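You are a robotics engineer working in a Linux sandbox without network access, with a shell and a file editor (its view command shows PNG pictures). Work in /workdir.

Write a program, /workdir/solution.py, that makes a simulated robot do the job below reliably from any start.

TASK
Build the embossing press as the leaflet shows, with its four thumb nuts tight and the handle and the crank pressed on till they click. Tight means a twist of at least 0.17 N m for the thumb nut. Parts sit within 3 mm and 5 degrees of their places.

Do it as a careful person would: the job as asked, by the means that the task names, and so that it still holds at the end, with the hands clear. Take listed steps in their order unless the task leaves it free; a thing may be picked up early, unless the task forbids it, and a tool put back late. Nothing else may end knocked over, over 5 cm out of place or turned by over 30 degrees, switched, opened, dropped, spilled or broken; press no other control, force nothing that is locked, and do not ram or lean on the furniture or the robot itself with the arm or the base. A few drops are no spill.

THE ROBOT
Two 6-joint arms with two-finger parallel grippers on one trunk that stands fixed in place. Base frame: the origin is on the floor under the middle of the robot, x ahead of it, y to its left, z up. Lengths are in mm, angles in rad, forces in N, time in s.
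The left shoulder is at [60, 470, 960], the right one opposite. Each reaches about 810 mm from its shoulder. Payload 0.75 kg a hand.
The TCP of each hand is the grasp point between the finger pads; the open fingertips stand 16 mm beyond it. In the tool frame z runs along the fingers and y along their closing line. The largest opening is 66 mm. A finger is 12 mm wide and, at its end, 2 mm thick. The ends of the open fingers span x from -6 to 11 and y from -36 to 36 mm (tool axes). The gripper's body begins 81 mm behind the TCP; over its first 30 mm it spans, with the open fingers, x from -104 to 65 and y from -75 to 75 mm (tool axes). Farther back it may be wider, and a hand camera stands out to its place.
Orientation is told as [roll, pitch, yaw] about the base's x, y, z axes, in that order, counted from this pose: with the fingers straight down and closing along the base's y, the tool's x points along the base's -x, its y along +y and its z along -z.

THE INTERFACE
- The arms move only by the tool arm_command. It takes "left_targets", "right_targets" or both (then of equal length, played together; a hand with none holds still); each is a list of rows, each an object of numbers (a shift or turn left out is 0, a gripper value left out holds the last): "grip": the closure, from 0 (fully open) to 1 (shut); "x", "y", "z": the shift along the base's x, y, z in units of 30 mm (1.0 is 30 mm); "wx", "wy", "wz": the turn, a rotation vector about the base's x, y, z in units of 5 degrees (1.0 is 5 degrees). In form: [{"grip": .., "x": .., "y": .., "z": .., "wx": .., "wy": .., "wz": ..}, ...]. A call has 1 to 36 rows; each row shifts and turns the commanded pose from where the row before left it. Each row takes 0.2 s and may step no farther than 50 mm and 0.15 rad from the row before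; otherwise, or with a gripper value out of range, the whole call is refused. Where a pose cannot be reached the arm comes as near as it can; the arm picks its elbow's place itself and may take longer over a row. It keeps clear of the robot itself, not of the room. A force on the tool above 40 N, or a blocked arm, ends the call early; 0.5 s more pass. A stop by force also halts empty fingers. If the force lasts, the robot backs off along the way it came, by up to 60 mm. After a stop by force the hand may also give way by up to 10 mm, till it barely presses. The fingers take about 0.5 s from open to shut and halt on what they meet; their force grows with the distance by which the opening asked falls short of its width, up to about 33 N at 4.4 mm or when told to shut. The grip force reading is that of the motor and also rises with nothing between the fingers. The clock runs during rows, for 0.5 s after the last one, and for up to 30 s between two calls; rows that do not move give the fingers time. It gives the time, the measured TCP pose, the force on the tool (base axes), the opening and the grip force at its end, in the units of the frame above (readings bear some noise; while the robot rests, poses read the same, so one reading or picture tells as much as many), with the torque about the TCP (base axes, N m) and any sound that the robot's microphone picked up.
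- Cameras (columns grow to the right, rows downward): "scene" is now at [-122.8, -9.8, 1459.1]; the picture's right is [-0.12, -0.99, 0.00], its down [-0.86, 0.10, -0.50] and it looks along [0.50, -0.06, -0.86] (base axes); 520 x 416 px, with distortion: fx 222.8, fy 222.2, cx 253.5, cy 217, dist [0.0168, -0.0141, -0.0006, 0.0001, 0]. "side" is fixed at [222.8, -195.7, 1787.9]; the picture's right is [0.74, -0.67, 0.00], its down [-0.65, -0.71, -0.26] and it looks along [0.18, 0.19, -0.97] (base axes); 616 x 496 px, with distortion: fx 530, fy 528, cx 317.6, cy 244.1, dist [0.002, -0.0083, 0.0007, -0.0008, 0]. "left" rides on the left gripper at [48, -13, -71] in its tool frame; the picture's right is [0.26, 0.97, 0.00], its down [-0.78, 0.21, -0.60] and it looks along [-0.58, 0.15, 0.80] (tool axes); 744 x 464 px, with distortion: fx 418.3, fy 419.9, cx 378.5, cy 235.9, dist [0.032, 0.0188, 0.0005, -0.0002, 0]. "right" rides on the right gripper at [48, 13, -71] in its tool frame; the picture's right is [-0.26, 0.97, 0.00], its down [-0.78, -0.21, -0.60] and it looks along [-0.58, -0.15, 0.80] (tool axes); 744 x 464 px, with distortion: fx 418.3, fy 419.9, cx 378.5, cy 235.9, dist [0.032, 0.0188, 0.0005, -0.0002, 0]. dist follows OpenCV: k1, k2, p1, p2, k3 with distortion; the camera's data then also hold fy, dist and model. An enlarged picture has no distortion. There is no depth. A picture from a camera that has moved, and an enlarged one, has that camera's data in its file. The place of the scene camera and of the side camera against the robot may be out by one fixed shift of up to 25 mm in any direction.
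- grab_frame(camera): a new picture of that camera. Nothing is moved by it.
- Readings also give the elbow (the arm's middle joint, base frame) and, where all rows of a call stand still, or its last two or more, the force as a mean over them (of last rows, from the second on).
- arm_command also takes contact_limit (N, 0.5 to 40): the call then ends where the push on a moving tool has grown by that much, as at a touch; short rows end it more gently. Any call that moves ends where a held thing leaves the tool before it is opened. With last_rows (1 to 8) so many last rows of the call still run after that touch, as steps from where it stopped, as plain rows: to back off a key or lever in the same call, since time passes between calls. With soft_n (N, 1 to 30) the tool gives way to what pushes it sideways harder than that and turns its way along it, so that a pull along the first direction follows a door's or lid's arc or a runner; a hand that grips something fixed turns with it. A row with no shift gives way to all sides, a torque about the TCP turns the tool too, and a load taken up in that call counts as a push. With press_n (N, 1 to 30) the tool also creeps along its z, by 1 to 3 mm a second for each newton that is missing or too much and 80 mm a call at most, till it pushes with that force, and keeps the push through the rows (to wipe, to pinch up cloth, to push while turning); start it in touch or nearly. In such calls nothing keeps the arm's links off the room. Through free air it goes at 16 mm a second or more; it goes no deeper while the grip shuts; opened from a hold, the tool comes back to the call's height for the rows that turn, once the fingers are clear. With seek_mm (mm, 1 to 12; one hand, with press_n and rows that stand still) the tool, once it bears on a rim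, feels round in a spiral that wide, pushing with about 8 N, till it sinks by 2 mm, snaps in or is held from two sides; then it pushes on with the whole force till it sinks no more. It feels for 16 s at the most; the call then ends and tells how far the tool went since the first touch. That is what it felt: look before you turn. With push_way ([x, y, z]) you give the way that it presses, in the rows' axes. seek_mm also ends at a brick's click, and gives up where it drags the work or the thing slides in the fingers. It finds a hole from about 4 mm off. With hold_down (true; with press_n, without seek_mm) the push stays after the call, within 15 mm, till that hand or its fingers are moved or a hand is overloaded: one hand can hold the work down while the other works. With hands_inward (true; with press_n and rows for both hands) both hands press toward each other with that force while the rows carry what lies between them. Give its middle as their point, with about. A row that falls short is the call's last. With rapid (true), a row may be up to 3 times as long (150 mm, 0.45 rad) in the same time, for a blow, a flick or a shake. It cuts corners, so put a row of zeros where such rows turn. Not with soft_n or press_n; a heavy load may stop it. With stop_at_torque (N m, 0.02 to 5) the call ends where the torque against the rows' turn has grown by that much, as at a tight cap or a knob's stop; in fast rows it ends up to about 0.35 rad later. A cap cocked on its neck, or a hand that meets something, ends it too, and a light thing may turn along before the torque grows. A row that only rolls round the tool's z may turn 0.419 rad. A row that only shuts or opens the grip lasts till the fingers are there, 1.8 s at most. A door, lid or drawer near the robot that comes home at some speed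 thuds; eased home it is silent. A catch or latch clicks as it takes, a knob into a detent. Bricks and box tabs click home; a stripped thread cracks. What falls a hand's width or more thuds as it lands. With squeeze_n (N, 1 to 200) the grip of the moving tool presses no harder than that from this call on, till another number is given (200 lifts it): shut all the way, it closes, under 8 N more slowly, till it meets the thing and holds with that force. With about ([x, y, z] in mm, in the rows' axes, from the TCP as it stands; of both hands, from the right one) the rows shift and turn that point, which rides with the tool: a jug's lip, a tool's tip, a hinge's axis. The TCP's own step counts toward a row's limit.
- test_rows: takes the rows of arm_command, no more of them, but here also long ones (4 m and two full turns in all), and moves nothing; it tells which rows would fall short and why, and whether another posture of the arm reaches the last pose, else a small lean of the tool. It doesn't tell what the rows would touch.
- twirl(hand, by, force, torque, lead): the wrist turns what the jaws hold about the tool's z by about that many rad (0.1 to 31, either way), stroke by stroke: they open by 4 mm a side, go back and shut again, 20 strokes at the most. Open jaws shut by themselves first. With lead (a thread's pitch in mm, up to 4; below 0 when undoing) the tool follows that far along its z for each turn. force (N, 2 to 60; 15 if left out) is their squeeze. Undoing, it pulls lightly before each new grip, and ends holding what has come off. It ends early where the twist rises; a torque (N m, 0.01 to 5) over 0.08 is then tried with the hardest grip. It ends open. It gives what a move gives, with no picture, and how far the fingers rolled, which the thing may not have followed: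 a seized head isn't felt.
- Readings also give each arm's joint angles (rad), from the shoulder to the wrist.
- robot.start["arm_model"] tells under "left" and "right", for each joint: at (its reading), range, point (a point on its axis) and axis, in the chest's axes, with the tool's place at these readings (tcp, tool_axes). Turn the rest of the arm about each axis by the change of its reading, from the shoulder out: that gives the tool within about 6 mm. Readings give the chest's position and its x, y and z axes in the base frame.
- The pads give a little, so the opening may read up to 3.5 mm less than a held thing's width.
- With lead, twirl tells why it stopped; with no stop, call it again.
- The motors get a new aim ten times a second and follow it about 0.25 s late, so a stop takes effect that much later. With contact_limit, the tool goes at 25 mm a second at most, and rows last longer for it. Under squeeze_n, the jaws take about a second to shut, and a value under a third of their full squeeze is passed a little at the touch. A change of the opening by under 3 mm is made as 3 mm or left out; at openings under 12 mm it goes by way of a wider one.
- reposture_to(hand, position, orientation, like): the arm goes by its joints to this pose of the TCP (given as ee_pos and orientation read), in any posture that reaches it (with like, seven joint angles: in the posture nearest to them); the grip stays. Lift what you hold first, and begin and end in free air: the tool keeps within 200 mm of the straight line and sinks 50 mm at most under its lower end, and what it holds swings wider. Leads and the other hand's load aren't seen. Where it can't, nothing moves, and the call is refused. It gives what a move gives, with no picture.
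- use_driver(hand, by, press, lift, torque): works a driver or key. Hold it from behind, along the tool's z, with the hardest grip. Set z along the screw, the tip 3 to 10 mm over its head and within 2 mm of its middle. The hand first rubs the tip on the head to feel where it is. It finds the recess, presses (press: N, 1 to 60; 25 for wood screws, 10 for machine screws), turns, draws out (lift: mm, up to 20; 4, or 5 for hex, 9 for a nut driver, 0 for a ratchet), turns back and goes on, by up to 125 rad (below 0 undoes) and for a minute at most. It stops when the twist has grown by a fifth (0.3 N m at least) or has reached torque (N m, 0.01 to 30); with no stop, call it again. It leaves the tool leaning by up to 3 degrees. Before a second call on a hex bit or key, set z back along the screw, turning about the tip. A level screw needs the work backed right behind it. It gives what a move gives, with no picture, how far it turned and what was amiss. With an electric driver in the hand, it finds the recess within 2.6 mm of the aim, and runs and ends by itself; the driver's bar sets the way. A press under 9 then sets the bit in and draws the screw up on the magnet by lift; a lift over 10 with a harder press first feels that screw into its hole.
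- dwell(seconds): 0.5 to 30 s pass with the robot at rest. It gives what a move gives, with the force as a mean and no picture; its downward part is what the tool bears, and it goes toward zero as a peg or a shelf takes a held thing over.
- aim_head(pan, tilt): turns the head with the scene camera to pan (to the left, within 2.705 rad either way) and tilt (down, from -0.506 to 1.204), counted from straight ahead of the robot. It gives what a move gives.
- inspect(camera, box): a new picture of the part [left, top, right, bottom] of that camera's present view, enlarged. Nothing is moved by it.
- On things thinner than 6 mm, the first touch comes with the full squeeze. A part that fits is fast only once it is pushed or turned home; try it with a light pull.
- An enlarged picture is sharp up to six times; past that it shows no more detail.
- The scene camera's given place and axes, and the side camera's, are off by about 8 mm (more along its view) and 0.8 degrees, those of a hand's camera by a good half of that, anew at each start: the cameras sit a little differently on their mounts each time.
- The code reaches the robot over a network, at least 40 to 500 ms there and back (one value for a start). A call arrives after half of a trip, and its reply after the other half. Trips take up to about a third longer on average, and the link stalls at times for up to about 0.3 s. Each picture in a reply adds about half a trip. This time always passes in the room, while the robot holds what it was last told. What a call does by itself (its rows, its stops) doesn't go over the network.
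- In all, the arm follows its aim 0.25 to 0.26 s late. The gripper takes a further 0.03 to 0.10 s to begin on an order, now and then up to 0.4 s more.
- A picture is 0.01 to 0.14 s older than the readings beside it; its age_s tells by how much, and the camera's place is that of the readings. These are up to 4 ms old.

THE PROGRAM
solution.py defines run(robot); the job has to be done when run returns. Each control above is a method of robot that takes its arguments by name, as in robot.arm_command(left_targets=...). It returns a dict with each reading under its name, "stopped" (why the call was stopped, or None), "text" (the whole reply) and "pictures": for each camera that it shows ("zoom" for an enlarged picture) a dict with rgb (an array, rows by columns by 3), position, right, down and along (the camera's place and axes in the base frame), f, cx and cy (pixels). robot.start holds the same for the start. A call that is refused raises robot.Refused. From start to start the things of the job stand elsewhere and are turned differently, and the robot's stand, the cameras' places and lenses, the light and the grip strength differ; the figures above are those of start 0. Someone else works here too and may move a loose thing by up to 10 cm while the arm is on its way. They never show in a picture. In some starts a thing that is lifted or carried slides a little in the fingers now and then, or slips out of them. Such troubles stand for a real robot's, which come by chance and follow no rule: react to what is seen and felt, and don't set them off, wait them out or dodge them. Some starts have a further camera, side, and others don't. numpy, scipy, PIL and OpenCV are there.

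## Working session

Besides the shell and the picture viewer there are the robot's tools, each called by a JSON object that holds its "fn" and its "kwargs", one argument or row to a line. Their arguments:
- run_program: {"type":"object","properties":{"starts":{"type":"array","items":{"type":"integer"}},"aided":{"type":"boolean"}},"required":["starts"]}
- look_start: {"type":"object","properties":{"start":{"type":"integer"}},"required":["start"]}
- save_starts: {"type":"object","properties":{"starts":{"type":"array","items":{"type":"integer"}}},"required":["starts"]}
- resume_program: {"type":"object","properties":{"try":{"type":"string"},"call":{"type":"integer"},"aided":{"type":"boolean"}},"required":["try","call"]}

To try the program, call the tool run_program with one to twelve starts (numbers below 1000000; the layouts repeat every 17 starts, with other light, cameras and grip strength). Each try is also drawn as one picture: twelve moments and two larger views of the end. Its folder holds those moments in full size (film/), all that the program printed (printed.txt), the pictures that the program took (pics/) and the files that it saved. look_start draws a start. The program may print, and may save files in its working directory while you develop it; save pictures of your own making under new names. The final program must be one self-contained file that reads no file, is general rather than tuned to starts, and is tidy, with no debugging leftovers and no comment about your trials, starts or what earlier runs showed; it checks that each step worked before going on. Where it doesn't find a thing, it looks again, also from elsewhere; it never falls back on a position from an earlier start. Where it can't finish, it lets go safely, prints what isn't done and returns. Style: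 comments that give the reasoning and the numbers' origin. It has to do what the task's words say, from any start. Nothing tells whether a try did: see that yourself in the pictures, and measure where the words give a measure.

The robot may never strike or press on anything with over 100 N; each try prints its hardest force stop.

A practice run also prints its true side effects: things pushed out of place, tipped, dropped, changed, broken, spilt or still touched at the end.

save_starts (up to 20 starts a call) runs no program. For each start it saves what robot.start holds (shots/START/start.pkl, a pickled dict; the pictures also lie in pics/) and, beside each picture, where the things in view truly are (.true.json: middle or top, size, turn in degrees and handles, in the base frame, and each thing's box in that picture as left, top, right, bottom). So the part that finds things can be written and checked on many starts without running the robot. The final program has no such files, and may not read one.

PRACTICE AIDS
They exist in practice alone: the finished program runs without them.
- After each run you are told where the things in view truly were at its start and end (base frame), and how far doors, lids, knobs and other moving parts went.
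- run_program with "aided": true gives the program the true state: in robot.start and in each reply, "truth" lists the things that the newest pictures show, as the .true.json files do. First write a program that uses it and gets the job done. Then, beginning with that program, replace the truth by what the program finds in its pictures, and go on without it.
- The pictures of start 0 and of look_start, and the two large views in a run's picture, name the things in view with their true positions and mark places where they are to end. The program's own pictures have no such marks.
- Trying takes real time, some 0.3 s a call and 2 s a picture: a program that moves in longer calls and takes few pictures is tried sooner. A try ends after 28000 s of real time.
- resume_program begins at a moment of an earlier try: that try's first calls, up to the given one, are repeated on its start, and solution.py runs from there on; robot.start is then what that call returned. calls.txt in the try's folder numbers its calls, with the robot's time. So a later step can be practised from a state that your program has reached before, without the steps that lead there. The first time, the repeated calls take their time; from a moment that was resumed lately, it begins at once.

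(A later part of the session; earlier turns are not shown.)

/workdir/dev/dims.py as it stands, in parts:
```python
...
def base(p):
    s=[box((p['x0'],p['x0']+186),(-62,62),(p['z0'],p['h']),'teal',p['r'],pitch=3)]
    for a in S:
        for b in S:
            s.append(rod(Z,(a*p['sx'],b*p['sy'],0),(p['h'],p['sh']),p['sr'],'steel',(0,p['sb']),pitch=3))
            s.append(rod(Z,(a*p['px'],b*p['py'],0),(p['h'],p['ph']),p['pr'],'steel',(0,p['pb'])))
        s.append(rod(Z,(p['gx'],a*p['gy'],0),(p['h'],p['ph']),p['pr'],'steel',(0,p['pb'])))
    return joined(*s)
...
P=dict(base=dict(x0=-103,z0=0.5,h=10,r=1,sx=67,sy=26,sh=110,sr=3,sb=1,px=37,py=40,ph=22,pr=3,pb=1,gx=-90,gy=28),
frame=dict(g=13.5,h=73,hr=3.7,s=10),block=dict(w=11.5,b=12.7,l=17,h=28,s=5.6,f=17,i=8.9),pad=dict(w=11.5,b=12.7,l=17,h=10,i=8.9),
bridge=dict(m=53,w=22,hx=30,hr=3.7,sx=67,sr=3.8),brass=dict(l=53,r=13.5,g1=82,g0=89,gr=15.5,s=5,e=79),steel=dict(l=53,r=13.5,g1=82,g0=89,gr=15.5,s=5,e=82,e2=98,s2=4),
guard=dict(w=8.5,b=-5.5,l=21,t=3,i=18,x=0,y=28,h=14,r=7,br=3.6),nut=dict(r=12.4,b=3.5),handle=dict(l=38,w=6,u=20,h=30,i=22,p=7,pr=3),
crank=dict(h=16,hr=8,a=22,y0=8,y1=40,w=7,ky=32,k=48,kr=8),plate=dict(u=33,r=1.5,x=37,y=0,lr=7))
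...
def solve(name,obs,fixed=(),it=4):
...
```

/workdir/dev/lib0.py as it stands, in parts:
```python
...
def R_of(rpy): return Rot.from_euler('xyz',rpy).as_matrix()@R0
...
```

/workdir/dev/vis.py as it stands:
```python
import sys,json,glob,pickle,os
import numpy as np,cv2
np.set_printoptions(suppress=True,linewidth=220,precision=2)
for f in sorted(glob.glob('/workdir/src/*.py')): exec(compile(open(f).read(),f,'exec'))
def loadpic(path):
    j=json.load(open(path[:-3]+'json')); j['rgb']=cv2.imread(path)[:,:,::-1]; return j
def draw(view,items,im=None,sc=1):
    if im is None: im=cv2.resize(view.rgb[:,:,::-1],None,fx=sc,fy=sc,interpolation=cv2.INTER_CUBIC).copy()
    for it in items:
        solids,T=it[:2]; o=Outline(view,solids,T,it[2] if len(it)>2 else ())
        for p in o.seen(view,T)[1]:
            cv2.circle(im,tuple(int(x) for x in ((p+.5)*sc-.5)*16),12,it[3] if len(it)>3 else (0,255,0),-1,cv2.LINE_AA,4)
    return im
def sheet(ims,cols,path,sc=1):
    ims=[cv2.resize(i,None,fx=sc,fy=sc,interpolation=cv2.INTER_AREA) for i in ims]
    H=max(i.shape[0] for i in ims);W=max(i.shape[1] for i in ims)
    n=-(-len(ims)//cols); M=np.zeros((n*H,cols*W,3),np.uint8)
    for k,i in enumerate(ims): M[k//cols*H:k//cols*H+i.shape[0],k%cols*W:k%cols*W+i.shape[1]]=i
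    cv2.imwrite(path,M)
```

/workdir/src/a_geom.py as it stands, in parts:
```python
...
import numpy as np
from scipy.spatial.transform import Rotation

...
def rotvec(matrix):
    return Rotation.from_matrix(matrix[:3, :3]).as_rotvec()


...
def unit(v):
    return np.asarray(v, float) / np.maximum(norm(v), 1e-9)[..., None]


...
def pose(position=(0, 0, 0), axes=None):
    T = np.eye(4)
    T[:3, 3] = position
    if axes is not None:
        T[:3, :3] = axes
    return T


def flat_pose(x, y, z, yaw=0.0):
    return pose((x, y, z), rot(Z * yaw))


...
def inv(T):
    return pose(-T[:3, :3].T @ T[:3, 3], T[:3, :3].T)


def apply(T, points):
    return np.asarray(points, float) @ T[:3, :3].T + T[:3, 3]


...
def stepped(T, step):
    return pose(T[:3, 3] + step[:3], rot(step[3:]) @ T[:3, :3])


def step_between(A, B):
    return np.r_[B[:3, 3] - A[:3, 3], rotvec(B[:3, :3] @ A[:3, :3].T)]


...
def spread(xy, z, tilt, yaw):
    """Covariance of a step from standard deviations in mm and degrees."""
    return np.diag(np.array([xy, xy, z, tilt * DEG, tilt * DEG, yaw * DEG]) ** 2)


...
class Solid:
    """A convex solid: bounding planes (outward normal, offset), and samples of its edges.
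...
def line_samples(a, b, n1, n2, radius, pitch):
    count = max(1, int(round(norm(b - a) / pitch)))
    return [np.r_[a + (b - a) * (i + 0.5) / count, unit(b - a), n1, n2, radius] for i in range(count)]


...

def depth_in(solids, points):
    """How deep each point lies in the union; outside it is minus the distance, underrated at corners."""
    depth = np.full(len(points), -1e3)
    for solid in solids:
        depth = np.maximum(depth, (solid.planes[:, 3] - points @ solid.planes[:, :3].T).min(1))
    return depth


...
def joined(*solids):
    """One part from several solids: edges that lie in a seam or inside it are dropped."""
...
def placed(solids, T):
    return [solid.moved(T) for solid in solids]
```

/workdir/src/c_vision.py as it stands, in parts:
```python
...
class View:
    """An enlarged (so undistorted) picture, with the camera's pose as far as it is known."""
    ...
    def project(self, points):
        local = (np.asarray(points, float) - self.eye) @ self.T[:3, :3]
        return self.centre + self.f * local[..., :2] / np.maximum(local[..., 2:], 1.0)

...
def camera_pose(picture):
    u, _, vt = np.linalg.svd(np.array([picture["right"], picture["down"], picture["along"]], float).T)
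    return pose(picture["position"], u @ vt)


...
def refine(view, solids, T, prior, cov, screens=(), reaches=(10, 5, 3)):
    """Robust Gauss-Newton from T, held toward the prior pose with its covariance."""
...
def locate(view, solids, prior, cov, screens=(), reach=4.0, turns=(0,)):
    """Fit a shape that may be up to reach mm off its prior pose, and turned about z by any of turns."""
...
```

{"fn": "run_program", "kwargs": {
  "starts": [5,13,15],
  "aided": true
}}

```text
start 5: the program ran to its end; ended at 256 s after 277 calls; force stops 0; side effects: none; picture: runs/011_start5/film.png
truly, at the start (base frame, mm): press base middle [394.0, -17.0, 795.0], turned -8.0 degrees; side frame middle [550.0, 349.0, 782.0], turned -91.0 degrees; side frame middle [549.0, 291.0, 782.0], turned -91.0 degrees; bronze bearing block middle [464.0, 352.0, 760.0], turned -91.0 degrees; bronze bearing block middle [462.0, 290.0, 760.0], turned -91.0 degrees; bronze bearing block middle [451.0, 225.0, 760.0], turned -146.0 degrees; bronze bearing block middle [465.0, 93.0, 754.0], turned -102.0 degrees; pressure pad middle [394.0, 343.0, 751.0], turned -162.0 degrees; pressure pad middle [397.0, 292.0, 751.0], turned -91.0 degrees; plain steel roller middle [579.0, -353.0, 762.0], turned -1.0 degrees; ribbed brass roller middle [523.0, -343.0, 762.0], turned -1.0 degrees; feed plate middle [350.0, -284.0, 766.0], turned -91.0 degrees; feed plate middle [308.0, -407.0, 764.0], turned 57.0 degrees; gear guard middle [547.0, 227.0, 784.0], turned -91.0 degrees; top bridge middle [443.0, -346.0, 759.0], turned -91.0 degrees; thumb nut middle [336.0, 355.0, 753.0], turned -91.0 degrees
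truly, at the end (base frame, mm): press base middle [394.0, -17.0, 795.0], turned -8.0 degrees; side frame middle [550.0, 349.0, 782.0], turned -91.0 degrees; side frame middle [549.0, 291.0, 782.0], turned -91.0 degrees; bronze bearing block middle [464.0, 352.0, 760.0], turned -91.0 degrees; bronze bearing block middle [462.0, 290.0, 760.0], turned -91.0 degrees; bronze bearing block middle [451.0, 225.0, 760.0], turned -146.0 degrees; bronze bearing block middle [465.0, 93.0, 754.0], turned -102.0 degrees; pressure pad middle [394.0, 343.0, 751.0], turned -162.0 degrees; pressure pad middle [397.0, 292.0, 751.0], turned -91.0 degrees; plain steel roller middle [579.0, -353.0, 762.0], turned -1.0 degrees; ribbed brass roller middle [523.0, -343.0, 762.0], turned -1.0 degrees; feed plate middle [350.0, -284.0, 766.0], turned -91.0 degrees; feed plate middle [308.0, -407.0, 764.0], turned 57.0 degrees; gear guard middle [547.0, 227.0, 784.0], turned -91.0 degrees; top bridge middle [443.0, -346.0, 759.0], turned -91.0 degrees; thumb nut middle [336.0, 355.0, 753.0], turned -91.0 degrees

start 13: the program ran to its end; ended at 308 s after 277 calls; force stops 0; side effects: none; picture: runs/011_start13/film.png
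truly, at the start (base frame, mm): press base middle [391.0, -59.0, 795.0], turned -106.0 degrees; side frame middle [553.0, 292.0, 782.0], turned -90.0 degrees; side frame middle [553.0, 234.0, 782.0], turned -90.0 degrees; bronze bearing block middle [467.0, 293.0, 760.0], turned -90.0 degrees; bronze bearing block middle [465.0, 217.0, 760.0], turned -178.0 degrees; bronze bearing block middle [467.0, 169.0, 760.0], turned -90.0 degrees; bronze bearing block middle [467.0, 107.0, 760.0], turned -90.0 degrees; pressure pad middle [336.0, 268.0, 751.0], turned -126.0 degrees; pressure pad middle [391.0, 250.0, 751.0], turned 33.0 degrees; plain steel roller middle [576.0, -393.0, 762.0], turned -3.0 degrees; ribbed brass roller middle [520.0, -380.0, 762.0], turned -3.0 degrees; feed plate middle [300.0, -310.0, 764.0], turned -65.0 degrees; feed plate middle [336.0, -454.0, 766.0], turned 72.0 degrees; gear guard middle [553.0, 170.0, 784.0], turned -90.0 degrees; top bridge middle [441.0, -380.0, 759.0], turned -93.0 degrees; thumb nut middle [330.0, 211.0, 753.0], turned 148.0 degrees
truly, at the end (base frame, mm): press base middle [391.0, -59.0, 795.0], turned -106.0 degrees; side frame middle [553.0, 292.0, 782.0], turned -90.0 degrees; side frame middle [553.0, 234.0, 782.0], turned -90.0 degrees; bronze bearing block middle [467.0, 293.0, 760.0], turned -90.0 degrees; bronze bearing block middle [465.0, 217.0, 760.0], turned -178.0 degrees; bronze bearing block middle [467.0, 169.0, 760.0], turned -90.0 degrees; bronze bearing block middle [467.0, 107.0, 760.0], turned -90.0 degrees; pressure pad middle [336.0, 268.0, 751.0], turned -126.0 degrees; pressure pad middle [391.0, 250.0, 751.0], turned 33.0 degrees; plain steel roller middle [576.0, -393.0, 762.0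], turned -3.0 degrees; ribbed brass roller middle [520.0, -380.0, 762.0], turned -3.0 degrees; feed plate middle [300.0, -310.0, 764.0], turned -65.0 degrees; feed plate middle [336.0, -454.0, 766.0], turned 72.0 degrees; gear guard middle [553.0, 170.0, 784.0], turned -90.0 degrees; top bridge middle [441.0, -380.0, 759.0], turned -93.0 degrees; thumb nut middle [330.0, 211.0, 753.0], turned 148.0 degrees

start 15: the program ran to its end; ended at 255 s after 277 calls; force stops 0; side effects: none; picture: runs/011_start15/film.png
truly, at the start (base frame, mm): press base middle [431.0, -12.0, 795.0], turned 76.0 degrees; side frame middle [545.0, 347.0, 782.0], turned -91.0 degrees; side frame middle [544.0, 289.0, 782.0], turned -91.0 degrees; bronze bearing block middle [459.0, 349.0, 760.0], turned -91.0 degrees; bronze bearing block middle [458.0, 287.0, 760.0], turned -91.0 degrees; bronze bearing block middle [457.0, 225.0, 760.0], turned -91.0 degrees; bronze bearing block middle [456.0, 163.0, 760.0], turned -91.0 degrees; pressure pad middle [393.0, 350.0, 751.0], turned -91.0 degrees; pressure pad middle [392.0, 288.0, 751.0], turned -91.0 degrees; plain steel roller middle [561.0, -305.0, 762.0], turned -1.0 degrees; ribbed brass roller middle [505.0, -294.0, 762.0], turned -1.0 degrees; feed plate middle [342.0, -301.0, 766.0], turned -89.0 degrees; feed plate middle [343.0, -424.0, 764.0], turned 17.0 degrees; gear guard middle [543.0, 225.0, 784.0], turned -91.0 degrees; top bridge middle [425.0, -296.0, 759.0], turned -91.0 degrees; thumb nut middle [331.0, 351.0, 753.0], turned -91.0 degrees
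truly, at the end (base frame, mm): press base middle [431.0, -12.0, 795.0], turned 76.0 degrees; side frame middle [545.0, 347.0, 782.0], turned -91.0 degrees; side frame middle [544.0, 289.0, 782.0], turned -91.0 degrees; bronze bearing block middle [459.0, 349.0, 760.0], turned -91.0 degrees; bronze bearing block middle [458.0, 287.0, 760.0], turned -91.0 degrees; bronze bearing block middle [457.0, 225.0, 760.0], turned -91.0 degrees; bronze bearing block middle [456.0, 163.0, 760.0], turned -91.0 degrees; pressure pad middle [393.0, 350.0, 751.0], turned -91.0 degrees; pressure pad middle [392.0, 288.0, 751.0], turned -91.0 degrees; plain steel roller middle [561.0, -305.0, 762.0], turned -1.0 degrees; ribbed brass roller middle [505.0, -294.0, 762.0], turned -1.0 degrees; feed plate middle [342.0, -301.0, 766.0], turned -89.0 degrees; feed plate middle [343.0, -424.0, 764.0], turned 17.0 degrees; gear guard middle [543.0, 225.0, 784.0], turned -91.0 degrees; top bridge middle [425.0, -296.0, 759.0], turned -91.0 degrees; thumb nut middle [331.0, 351.0, 753.0], turned -91.0 degrees
```

```bash
cd /workdir; python3 - <<'E'
import sys; sys.path.insert(0,'/workdir/dev')
from vis import *
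st,L=pickle.load(open('runs/011_start5/log.pkl','rb'))
for i in (0,2,4): print({k:v for k,v in L[i][4].items() if k in('f','cx','cy')},L[i][4]['rgb'].shape,L[i][3]['left_gripper_width'])
print({k:v for k,v in st['pictures']['left'].items() if k in('f','fy','cx','cy')})
sheet([L[i][4]['rgb'][:,:,::-1] for i in (0,2,4,8,12,13)],3,'v/a.png',0.9)
E
```

```text
{'f': 422.6, 'cx': 377.6, 'cy': 234.8} (462, 744, 3) 65.9
{'f': 422.6, 'cx': 377.6, 'cy': 234.8} (462, 744, 3) 33.0
{'f': 422.6, 'cx': 377.6, 'cy': 234.8} (462, 744, 3) 0.0
{'f': 418.3, 'cx': 378.5, 'cy': 235.9, 'fy': 419.9}
```

View /workdir/v/a.png

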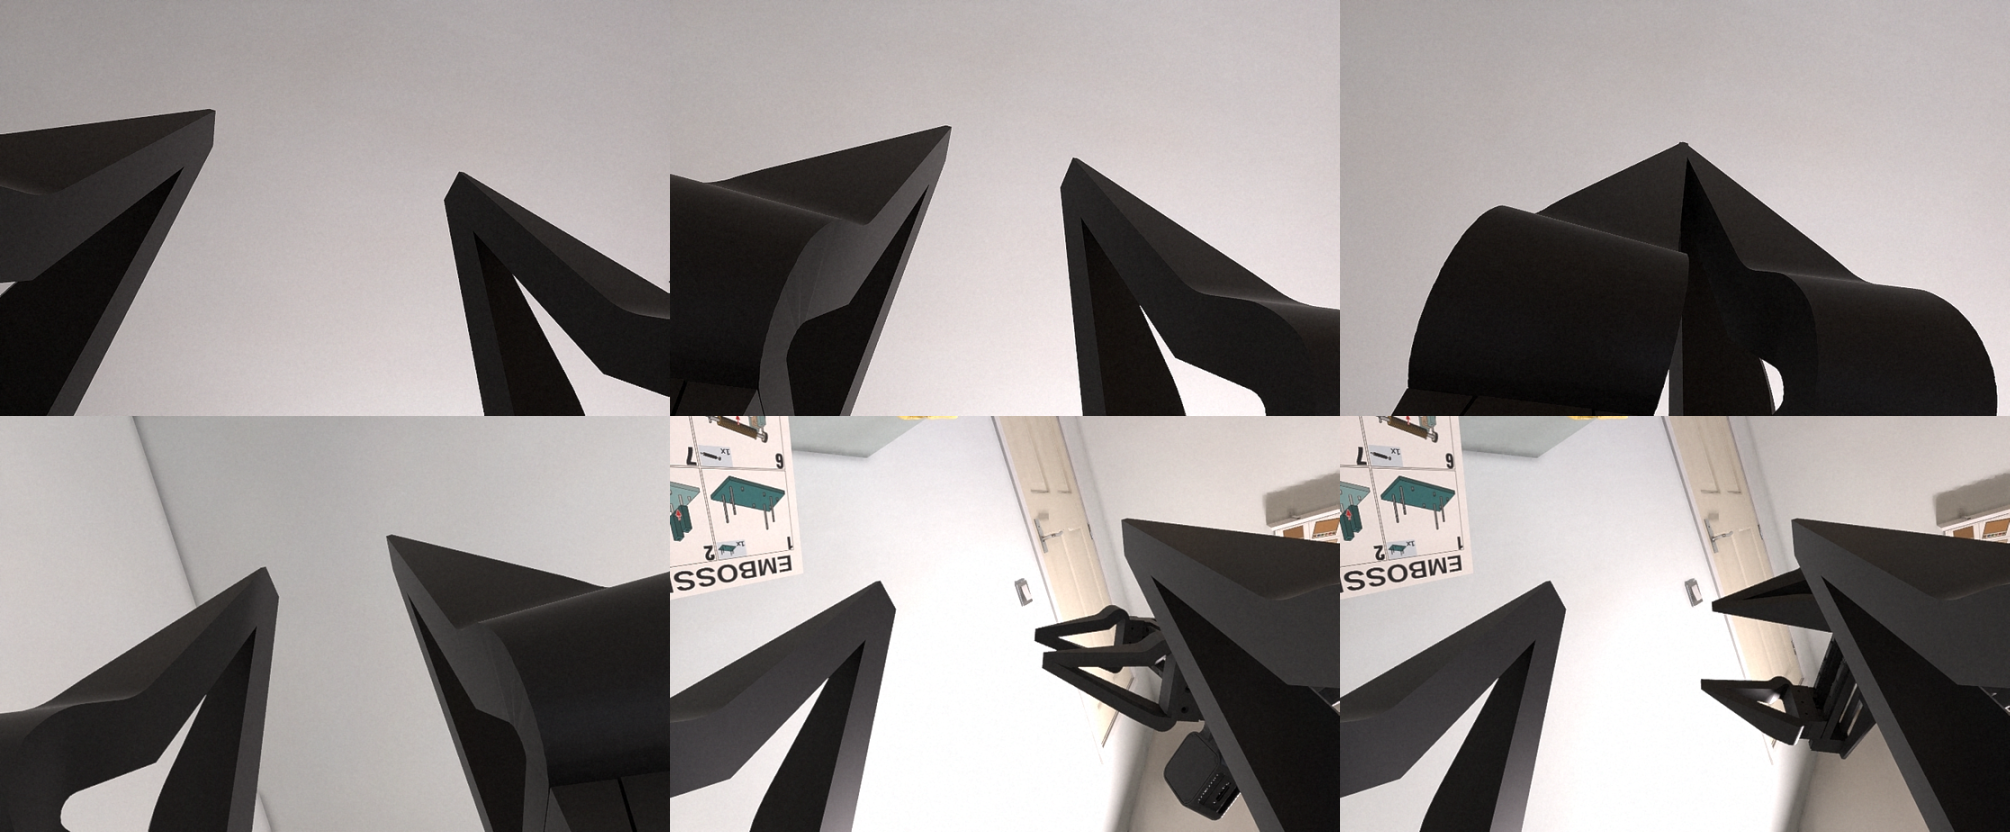

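```bash
cd /workdir; python3 - <<'E'
s=open('src/a_geom.py').read()
s=s.replace("from scipy.spatial.transform","from scipy.spatial import ConvexHull\nfrom scipy.spatial.transform")
s=s.replace('''def depth_in(''','''def hull(corners, colour, pitch=1.5):
    corners = np.asarray(corners, float)
    faces = ConvexHull(corners)
    edges = []
    for i, neighbours in enumerate(faces.neighbors):
        for j in neighbours[neighbours > i]:
            n1, n2 = faces.equations[i, :3], faces.equations[j, :3]
            if n1 @ n2 < 0.97:
                a, b = corners[np.intersect1d(faces.simplices[i], faces.simplices[j])]
                edges += line_samples(a, b, n1, n2, 0, pitch)
    return Solid(np.unique(faces.equations.round(5), axis=0) * [1, 1, 1, -1], edges, corners, colour)


def depth_in(''',1)
open('src/a_geom.py','w').write(s)
E
cat > dev/fing.py <<'E'
import sys; sys.path.insert(0,'/workdir/dev')
from vis import *
from lib0 import R_of
from scipy.optimize import least_squares
D=[]
for s in (5,13,15):
    st,L=pickle.load(open(f'runs/011_start{s}/log.pkl','rb'))
    for h in('left','right'):
        it=[l for l in L if l[0]=='finger' and l[1]==h]; r=it[0][3]
        M=inv(pose(r[h+'_ee_pos'],R_of(r[h+'_orientation'])))@camera_pose(it[0][4])
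        D.append((h,M,[(l[3][h+'_gripper_width'],l[4]) for l in it]))
        if __name__=='__main__': print(s,h,M[:3,3],rotvec(M),[l[3][h+'_gripper_width'] for l in it],it[0][4]['f'],it[0][4]['rgb'].shape)
if __name__=='__main__':
    h,M,it=D[0]; v=View(it[0][1],M)
    def bp(u,vv,y): d=v.ray(np.array([u,vv])/.9); return v.eye+d*(y-v.eye[1])/d[1]
    for u,vv,y in [(215,110,-33),(213,145,-33),(73,415,-33),(460,172,33),(445,200,33),(484,415,33),(618,312,33),(404,158,16.5),(391,188,16.5),(413,415,16.5),(522,291,16.5),(580,305,16.5),(625,345,16.5),(642,415,16.5),(405,268,0),(445,273,0),(477,330,0)]: print(bp(u,vv,y))
E
python3 dev/fing.py
```

```text
5 left [ 47.41 -12.19 -70.63] [-0.54 -0.42  1.26] [65.9, 49.9, 33.0, 17.0, 0.0, 65.9] 422.6 (462, 744, 3)
5 right [ 47.91  13.89 -71.76] [-0.45 -0.58  1.76] [65.9, 49.9, 33.0, 17.0, 0.0, 65.9] 422.6 (462, 744, 3)
13 left [ 47.28 -12.08 -70.83] [-0.54 -0.42  1.26] [65.9, 49.9, 33.0, 17.0, 0.0, 65.6] 422.6 (462, 744, 3)
13 right [ 47.43  14.06 -71.68] [-0.45 -0.58  1.76] [65.9, 49.9, 33.0, 17.0, 0.0, 65.9] 422.6 (462, 744, 3)
15 left [ 47.02 -12.01 -70.54] [-0.54 -0.42  1.26] [65.9, 50.0, 33.1, 16.9, 0.0, 65.9] 422.6 (462, 744, 3)
15 right [ 47.64  13.94 -71.64] [-0.45 -0.58  1.76] [65.9, 50.0, 33.1, 16.9, 0.0, 65.9] 422.6 (462, 744, 3)
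[  4.55 -33.    20.2 ]
[ -5.67 -33.    20.78]
[-11.22 -33.   -46.46]
[ 4.38 33.   19.  ]
[-5.37 33.   19.18]
[-16.91  33.   -35.84]
[ 18.    33.   -38.68]
[ 4.86 16.5  18.28]
[-5.25 16.5  18.81]
[-12.92  16.5  -39.66]
[ 20.54  16.5  -41.05]
[ 26.03  16.5  -47.46]
[ 27.55  16.5  -52.68]
[ 25.45  16.5  -57.14]
[ 24.72   0.   -45.63]
[ 30.4    0.   -51.61]
[ 31.74   0.   -57.31]
```

```bash
cd /workdir; cat > /tmp/f2.py <<'E'
import sys; sys.path.insert(0,'/workdir/dev')
from fing import *
# contour points -> distance to the union of projected convex hulls
names='x0 x1 t xa xb ta tb xk zk rk y0 y1'.split()
p0=np.array([-5,5,1.5,-13,20,16,16,15,-56,12,0,20.])
def verts(p,w,s):
    x0,x1,t,xa,xb,ta,tb,xk,zk,rk,y0,y1=p
    tip=np.array([(x0,0,16),(x1,0,16),(x0,t,16),(x1,t,16)]); bas=np.array([(xa,0,-42),(xb,0,-42),(xa,ta,-42),(xb,tb,-42)])
    A=np.r_[tip,tip+(bas-tip)*1.25]
    a=np.linspace(-.5,1.3,8); K=np.array([(xk+rk*np.cos(b),y,zk+rk*np.sin(b)) for b in a for y in(y0,y1)]+[(0,y0,-62),(0,y1,-62)])
    return [(V+[0,w/2,0])*[1,s,1] for V in(A,K)]
C=[]
for h,M,it in D:
    c=[]
    for w,pic in it[:4]:
        g=cv2.resize(cv2.GaussianBlur(pic['rgb'].max(2),(0,0),.7),None,fx=3,fy=3,interpolation=cv2.INTER_CUBIC)
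        m=(g>0.5*np.percentile(g,80)+15).astype(np.uint8)
        cs=max(cv2.findContours(m,cv2.RETR_EXTERNAL,cv2.CHAIN_APPROX_NONE)[0],key=cv2.contourArea)[:,0][::10]; cs=(cs+.5)/3-.5
        cs=cs[(cs>4).all(1)&(cs<[738,456]).all(1)&(cs[:,1]>80)]; c.append(cs)
    C.append(c)
def sd(poly,pts):
    hl=poly[cv2.convexHull(poly.astype(np.float32),returnPoints=False)[:,0]]
    e=unit(np.roll(hl,-1,0)-hl); n=np.c_[e[:,1],-e[:,0]]
    return (pts@n.T-(n*hl).sum(1)).max(1)
def res(x):
    R=[]
    for k,(h,M,it) in enumerate(D):
        d=x[12+6*k:18+6*k]; T=stepped(M,d*[1,1,1,.01,.01,.01])
        for (w,pic),cs in zip(it,C[k]):
            ds=[]
            for s in(-1,1):
                for V in verts(x[:12],w,s):
                    l=apply(inv(T),V); ds.append(sd(np.array([pic['cx'],pic['cy']])+pic['f']*l[:,:2]/np.maximum(l[:,2:],3),cs))
            ds=np.array(ds); R.append(ds.min(0)*np.where(ds.argmin(0)%2,0.15,1))
        R.append(d/[2.5,2.5,2.5,.5,.5,.5]*2)
    R.append((x[:12]-p0)/10)
    return np.concatenate(R)
x=np.r_[p0,np.zeros(36)]
for fs in(10,1): o=least_squares(res,x,loss='soft_l1',f_scale=fs,max_nfev=40); x=o.x
print(dict(zip(names,x[:12].round(2).tolist()))); print(x[12:].reshape(6,6)); print(np.median(np.abs(o.fun)),np.percentile(np.abs(o.fun),95))
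pickle.dump([stepped(M,x[12+6*k:18+6*k]*[1,1,1,.01,.01,.01]) for k,(h,M,it) in enumerate(D)],open('/tmp/mounts.pkl','wb'))
E
time python3 /tmp/f2.py
```

```text
{'x0': -2.78, 'x1': 6.6, 't': 2.4, 'xa': -10.16, 'xb': 20.55, 'ta': 11.67, 'tb': 20.22, 'xk': 15.03, 'zk': -58.68, 'rk': 15.47, 'y0': 0.29, 'y1': 18.44}
[[  2.21   4.18  -5.42   3.25   0.96   1.96]
 [  1.03  -4.08  -5.18  -4.18  -0.35  -2.57]
 [  3.29   2.35 -11.37   4.97   0.43   3.11]
 [ -4.06  -7.35   0.16  -3.57   0.15  -0.75]
 [  4.77   5.39  -7.71   3.09   2.28   2.35]
 [ -4.92  -8.96  -0.89  -2.6   -0.65  -1.56]]
1.1868392542408088 11.945766906146561
real	0m39.639s
user	0m43.406s
sys	0m0.434s
```

```bash
cd /workdir; python3 - <<'E'
s=open('/tmp/f2.py').read()
s=s.replace("y0 y1'.split()","y0 y1 i0 i1'.split()").replace("12,0,20.])","12,0,20.,0,2])").replace("y0,y1=p","y0,y1,i0,i1=p")
s=s.replace("(x0,0,16),(x1,0,16)","(x0,i0,16),(x1,i0,16)").replace("(xa,0,-42),(xb,0,-42)","(xa,i1,-42),(xb,i1,-42)")
s=s.replace("12+6*k:18+6*k","14+6*k:20+6*k").replace("x[:12]","x[:14]").replace("x[12:]","x[14:]")
s+='''
ims=[]
for k in(0,3):
    h,M,it=D[k]; T=stepped(M,x[14+6*k:20+6*k]*[1,1,1,.01,.01,.01])
    for (w,pic),cs in list(zip(it,C[k]))[::3]:
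        v=View(pic,T); im=v.rgb[:,:,::-1].copy()
        for s in(-1,1):
            for V in verts(x[:14],w,s): cv2.polylines(im,[cv2.convexHull(v.project(V).round().astype(np.int32))],True,(0,255,0))
        for c in cs: cv2.circle(im,tuple(c.round().astype(int)),1,(0,0,255))
        ims.append(im)
sheet(ims,2,'v/a.png',.7)
'''
open('/tmp/f2.py','w').write(s)
E
time python3 /tmp/f2.py
```

```text
{'x0': -4.05, 'x1': 5.84, 't': 2.05, 'xa': -24.72, 'xb': 17.4, 'ta': 15.01, 'tb': 26.33, 'xk': 13.13, 'zk': -50.63, 'rk': 11.23, 'y0': 6.7, 'y1': 26.54, 'i0': 0.1, 'i1': 5.69}
[[  1.18  -1.33  -4.96  -0.68   0.63  -1.05]
 [ -0.49   2.26  -4.56   0.48  -0.32   0.83]
 [  1.79  -4.07 -11.13   0.37   0.63  -0.11]
 [ -5.95  -3.1    1.09  -0.08   0.69   1.49]
 [  4.35   0.75  -7.61  -0.09   1.58  -0.14]
 [ -6.96  -5.65  -0.23   0.17   0.27   0.11]]
0.19560092575196109 0.6903754513123878
real	0m46.471s
user	0m50.428s
sys	0m0.554s
```

View /workdir/v/a.png

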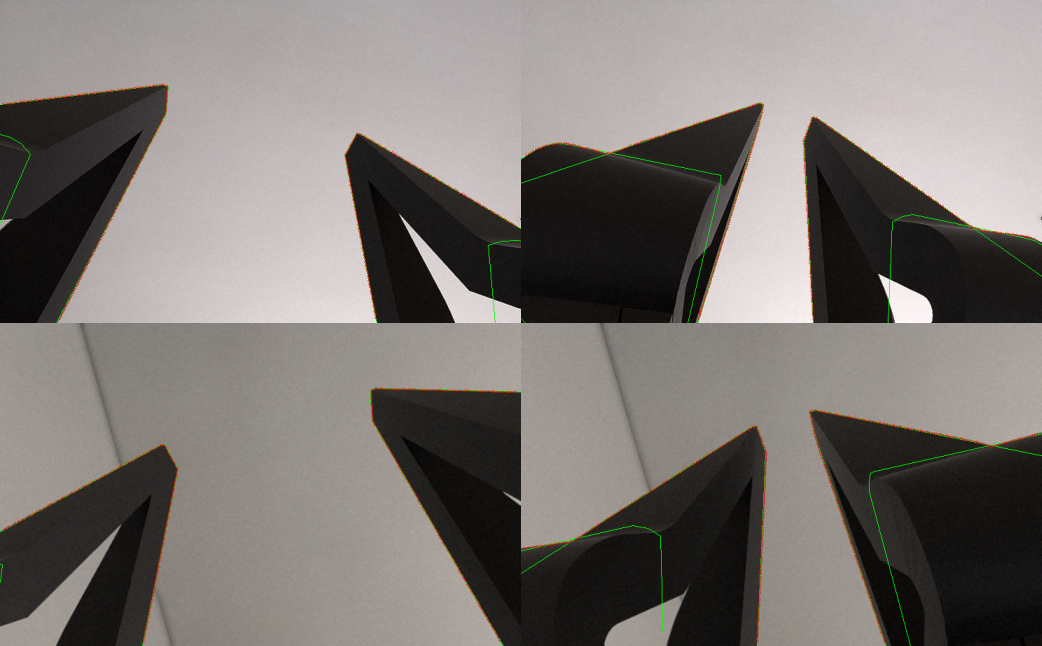

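```bash
cd /workdir
cat > src/b_shapes.py <<'E'


# ----------------------------------------------------------------------------------------------
# The kit. Sizes (mm) were measured on the parts in enlarged pictures. Every part's own axes are
# those it has in the press: x along the rollers toward the crank, z up, the origin under its
# middle (rollers and crank: on the axis).
# ----------------------------------------------------------------------------------------------

SIDES = (-1, 1)
PAIRS = list(itertools.product(SIDES, SIDES))
ORIGIN = np.zeros(3)
STUD_X, STUD_Y, STUD_TOP = 66.0, 26.0, 108.0
PLATE_TOP, PIN_TOP = 12.0, 24.0
FEED_X, FEED_Y, GUARD_X, GUARD_Y = 36.0, 39.0, -88.5, 28.0
FRAME_HEIGHT, SILL, BLOCK_HEIGHT, AXLE = 73.0, 6.0, 28.0, 22.3


def guide_lips(height, colour):
    return [box((a * 8.7, a * 11.6), (b * 12.5, b * 17), (0, height), colour, pitch=1.5) for a, b in PAIRS]


def roller(colour, radius, end):
    return [rod(X, ORIGIN, (-54, 54), radius, colour), rod(X, ORIGIN, (-80, -54), 5, "steel"),
            rod(X, ORIGIN, (54, end), 5, "steel"), rod(X, ORIGIN, (-88, -80), 15, "white")]


SHAPES = {
    "base": joined(
        box((-102, 84), (-62, 62), (0, PLATE_TOP), "teal", 1.5, pitch=3),
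        *[rod(Z, (a * STUD_X, b * STUD_Y, 0), (PLATE_TOP, STUD_TOP), 2.5, "steel", (0, 0.8), pitch=3)
          for a, b in PAIRS],
        *[rod(Z, (a * FEED_X, b * FEED_Y, 0), (PLATE_TOP, PIN_TOP), 2.5, "steel", (0, 0.8)) for a, b in PAIRS],
        *[rod(Z, (GUARD_X, b * GUARD_Y, 0), (PLATE_TOP, PIN_TOP), 2.5, "steel", (0, 0.8)) for b in SIDES]),
    "frame": joined(
        *[box((-8, 8), (b * 13.2, b * 36), (0, FRAME_HEIGHT), "teal", 0.05, [(0, b * STUD_Y, 3.3)]) for b in SIDES],
        box((-8, 8), (-13.2, 13.2), (0, SILL), "teal", 0.05)),
    "block": joined(
        box((-11.6, 11.6), (-5.6, 5.6), (0, 17.3), "bronze", pitch=1.5),
        *[box((-11.6, 11.6), (b * 5.6, b * 12.5), (0, BLOCK_HEIGHT), "bronze", pitch=1.5) for b in SIDES],
        *guide_lips(BLOCK_HEIGHT, "bronze")),
    "pad": joined(box((-11.6, 11.6), (-12.5, 12.5), (0, 10), "black", pitch=1.5), *guide_lips(10, "black")),
    "steel roller": joined(*roller("steel", 13.5, 83), rod(X, ORIGIN, (83, 99), 4, "steel", (0, 1))),
    "brass roller": joined(*roller("brass", 13.2, 80)),
    "guard": joined(
        box((-8.5, -5.5), (-20.5, 20.5), (0, 76), "red", 0.6),
        box((-5.5, 8.5), (-20.5, 20.5), (74, 76), "red", 0.6),
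        *[box((-5.5, 8.5), (b * 18.5, b * 20.5), (0, 74), "red", 0.6) for b in SIDES],
        *[rod(Z, (-0.5, b * GUARD_Y, 0), (0, 14), 7, "red", bore=3.3) for b in SIDES]),
    "feed plate": joined(
        box((-50, 50), (-22, 22), (33, 41), "white", 1.5),
        *[rod(Z, (a * FEED_X, 0, 0), (0, 33), 7, "white", bore=3.3) for a in SIDES]),
    "bridge": joined(
        box((-52, 52), (-22, 22), (0, 8), "teal", holes=[(a * 30, 0, 3.4) for a in SIDES]),
        *[box((a * 52, a * 78), (-36, 36), (0, 8), "teal", holes=[(a * STUD_X, b * STUD_Y, 3.5) for b in SIDES])
          for a in SIDES]),
    "nut": [rod(Z, ORIGIN, (0, 14), 12.2, "yellow", bore=3, pitch=1.5)],
    "handle": joined(
        box((-38, 38), (-6, 6), (20, 30), "black", 2),
        *[box((a * 22, a * 38), (-6, 6), (0, 23), "black", 2) for a in SIDES],
        *[rod(Z, (a * 30, 0, 0), (-7, 0), 3, "black", (1, 0)) for a in SIDES]),
    "crank": joined(
        rod(X, ORIGIN, (0, 15), 8, "black", bore=4.3),
        box((15, 21), (-8, 40.5), (-7.5, 7.5), "black", 2),
        rod(X, (0, 32.4, 0), (21, 45), 8, "red", (0, 1.5))),
}

TIP = 16.0      # the fingertips stand this far beyond the TCP


def finger(side):
    """A shut finger in the tool's axes, as the hand camera shows it: a wedge and its knuckle."""
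    wedge = [(-4.05, 0.1, TIP), (5.84, 0.1, TIP), (-4.05, 2.05, TIP), (5.84, 2.05, TIP),
             (-29.9, 7.1, -56.5), (20.3, 7.1, -56.5), (-29.9, 18.3, -56.5), (20.3, 32.4, -56.5)]
    knuckle = [(13.1 + 11.3 * np.cos(a), y, -50.6 + 11.3 * np.sin(a))
               for a in np.linspace(-0.9, 1.3, 6) for y in (6.7, 26.5)] + [(0, 6.7, -66), (0, 26.5, -66)]
    return [hull(np.array(corners) * (1, side, 1), "black") for corners in (wedge, knuckle)]


FINGERS = {side: finger(side) for side in SIDES}


def fingers(opening, T=np.eye(4)):
    return [s for side in SIDES for s in placed(FINGERS[side], T @ pose(Y * side * opening / 2))]
E
cat > dev/cal1.py <<'E'
import sys; sys.path.insert(0,'/workdir/dev')
from vis import *
from lib0 import R_of
import kin
mounts=pickle.load(open('/tmp/mounts.pkl','rb')); k=0; OUT=[]
for s in (5,13,15):
    st,L=pickle.load(open(f'runs/011_start{s}/log.pkl','rb'))
    t=[t for t in st['truth'] if t['name']=='press base'][0]
    B=flat_pose(*t['centre'][:2],740,t['yaw']*DEG)@pose((9,0,0))
    for h in('left','right'):
        M=mounts[k]; k+=1; o=[]; Ms=[]
        for tag,hh,cmd,r,pic in L:
            if tag!='base' or hh!=h: continue
            E=pose(r[h+'_ee_pos'],R_of(r[h+'_orientation'])); Ms.append(step_between(M,inv(E)@camera_pose(pic)))
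            v=View(pic,E@M); scr=fingers(66,E)
            f=locate(v,SHAPES['base'],B,spread(20,15,4,5),scr,reach=50,turns=np.arange(-9,10,3)*DEG)
            f=refine(v,SHAPES['base'],f.T,B,spread(30,30,6,6),scr,reaches=(8,5,3))
            o.append(dict(cmd=cmd,r=r,pic=pic,E=E,B=f.T,q=f.quality,I=f.information))
        print(s,h,'q',np.percentile([x['q'] for x in o],[0,20,50]),'err',np.median([step_between(B,x['B'])/[1,1,1,DEG,DEG,DEG] for x in o],0),'M sd',np.std(Ms,0)*[1,1,1,1e3,1e3,1e3])
        OUT.append(dict(s=s,h=h,M=M,B=B,o=o,model=st['arm_model'][h]))
pickle.dump(OUT,open('/tmp/cal.pkl','wb'))
E
time python3 dev/cal1.py
```

```text
5 left q [0.58 0.61 0.67] err [-3.04 -5.1   4.18 -0.03  0.01 -2.57] M sd [0.17 0.11 0.19 0.47 0.84 0.59]
5 right q [0.63 0.73 0.76] err [ 8.69  8.37  7.94 -0.1  -2.91  2.31] M sd [0.13 0.12 0.13 0.76 0.63 0.66]
13 left q [0.41 0.55 0.6 ] err [-5.79 -4.42  5.2  -1.07  1.46  0.63] M sd [0.16 0.16 0.15 1.28 0.75 0.55]
13 right q [0.53 0.58 0.63] err [-13.2   18.96   4.89   3.71   2.1    0.88] M sd [0.17 0.15 0.14 0.82 1.38 0.7 ]
15 left q [0.52 0.58 0.62] err [-2.1  -5.9   4.97 -1.42  0.73  1.45] M sd [0.16 0.13 0.16 1.06 0.61 0.57]
15 right q [0.64 0.7  0.75] err [ 2.33 13.12  6.86  2.41 -0.92 -1.69] M sd [0.13 0.16 0.15 0.79 1.23 0.62]
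real	0m44.248s
user	0m42.381s
sys	0m1.911s
```

```bash
cd /workdir; cat > /tmp/d2.py <<'E'
import sys; sys.path.insert(0,'/workdir/dev')
from dims import *
OUT=pickle.load(open('/tmp/cal.pkl','rb'))
obs=[]
for a in OUT:
    for x in sorted(a['o'],key=lambda x:-x['q'])[:6]: obs.append([View(x['pic'],x['E']@a['M']),x['B'],fingers(66,x['E'])])
P['base'].update(x0=-102,z0=0,h=12,r=1.5,sx=66,sh=108,sr=2.5,sb=.8,px=36,py=39,ph=24,pr=2.5,pb=.8,gx=-88.5)
solve('base',obs,('h',),it=4)
sheet([draw(v,[(base(P['base']),T,s)]) for v,T,s in obs[::9]],2,'v/a.png')
E
time python3 /tmp/d2.py
```

```text
base x0=-101.91(0.03) z0=-1.51(0.30) r=3.20(0.22) sx=66.19(0.03) sy=26.05(0.01) sh=104.85(0.16) sr=2.52(0.01) sb=0.44(0.02) px=36.08(0.03) py=39.21(0.02) ph=22.26(0.15) pr=2.06(0.02) pb=0.53(0.02) gx=-88.41(0.04) gy=28.12(0.03) q [0.82 0.85 0.8  0.79 0.77 0.75 0.82 0.79 0.84 0.78 0.84 0.83 0.71 0.72 0.69 0.69 0.67 0.72 0.8  0.78 0.8  0.79 0.8  0.82 0.76 0.74 0.72 0.68 0.69 0.71 0.89 0.91 0.89 0.89 0.87 0.82]
real	0m18.469s
user	0m18.038s
sys	0m0.572s
```

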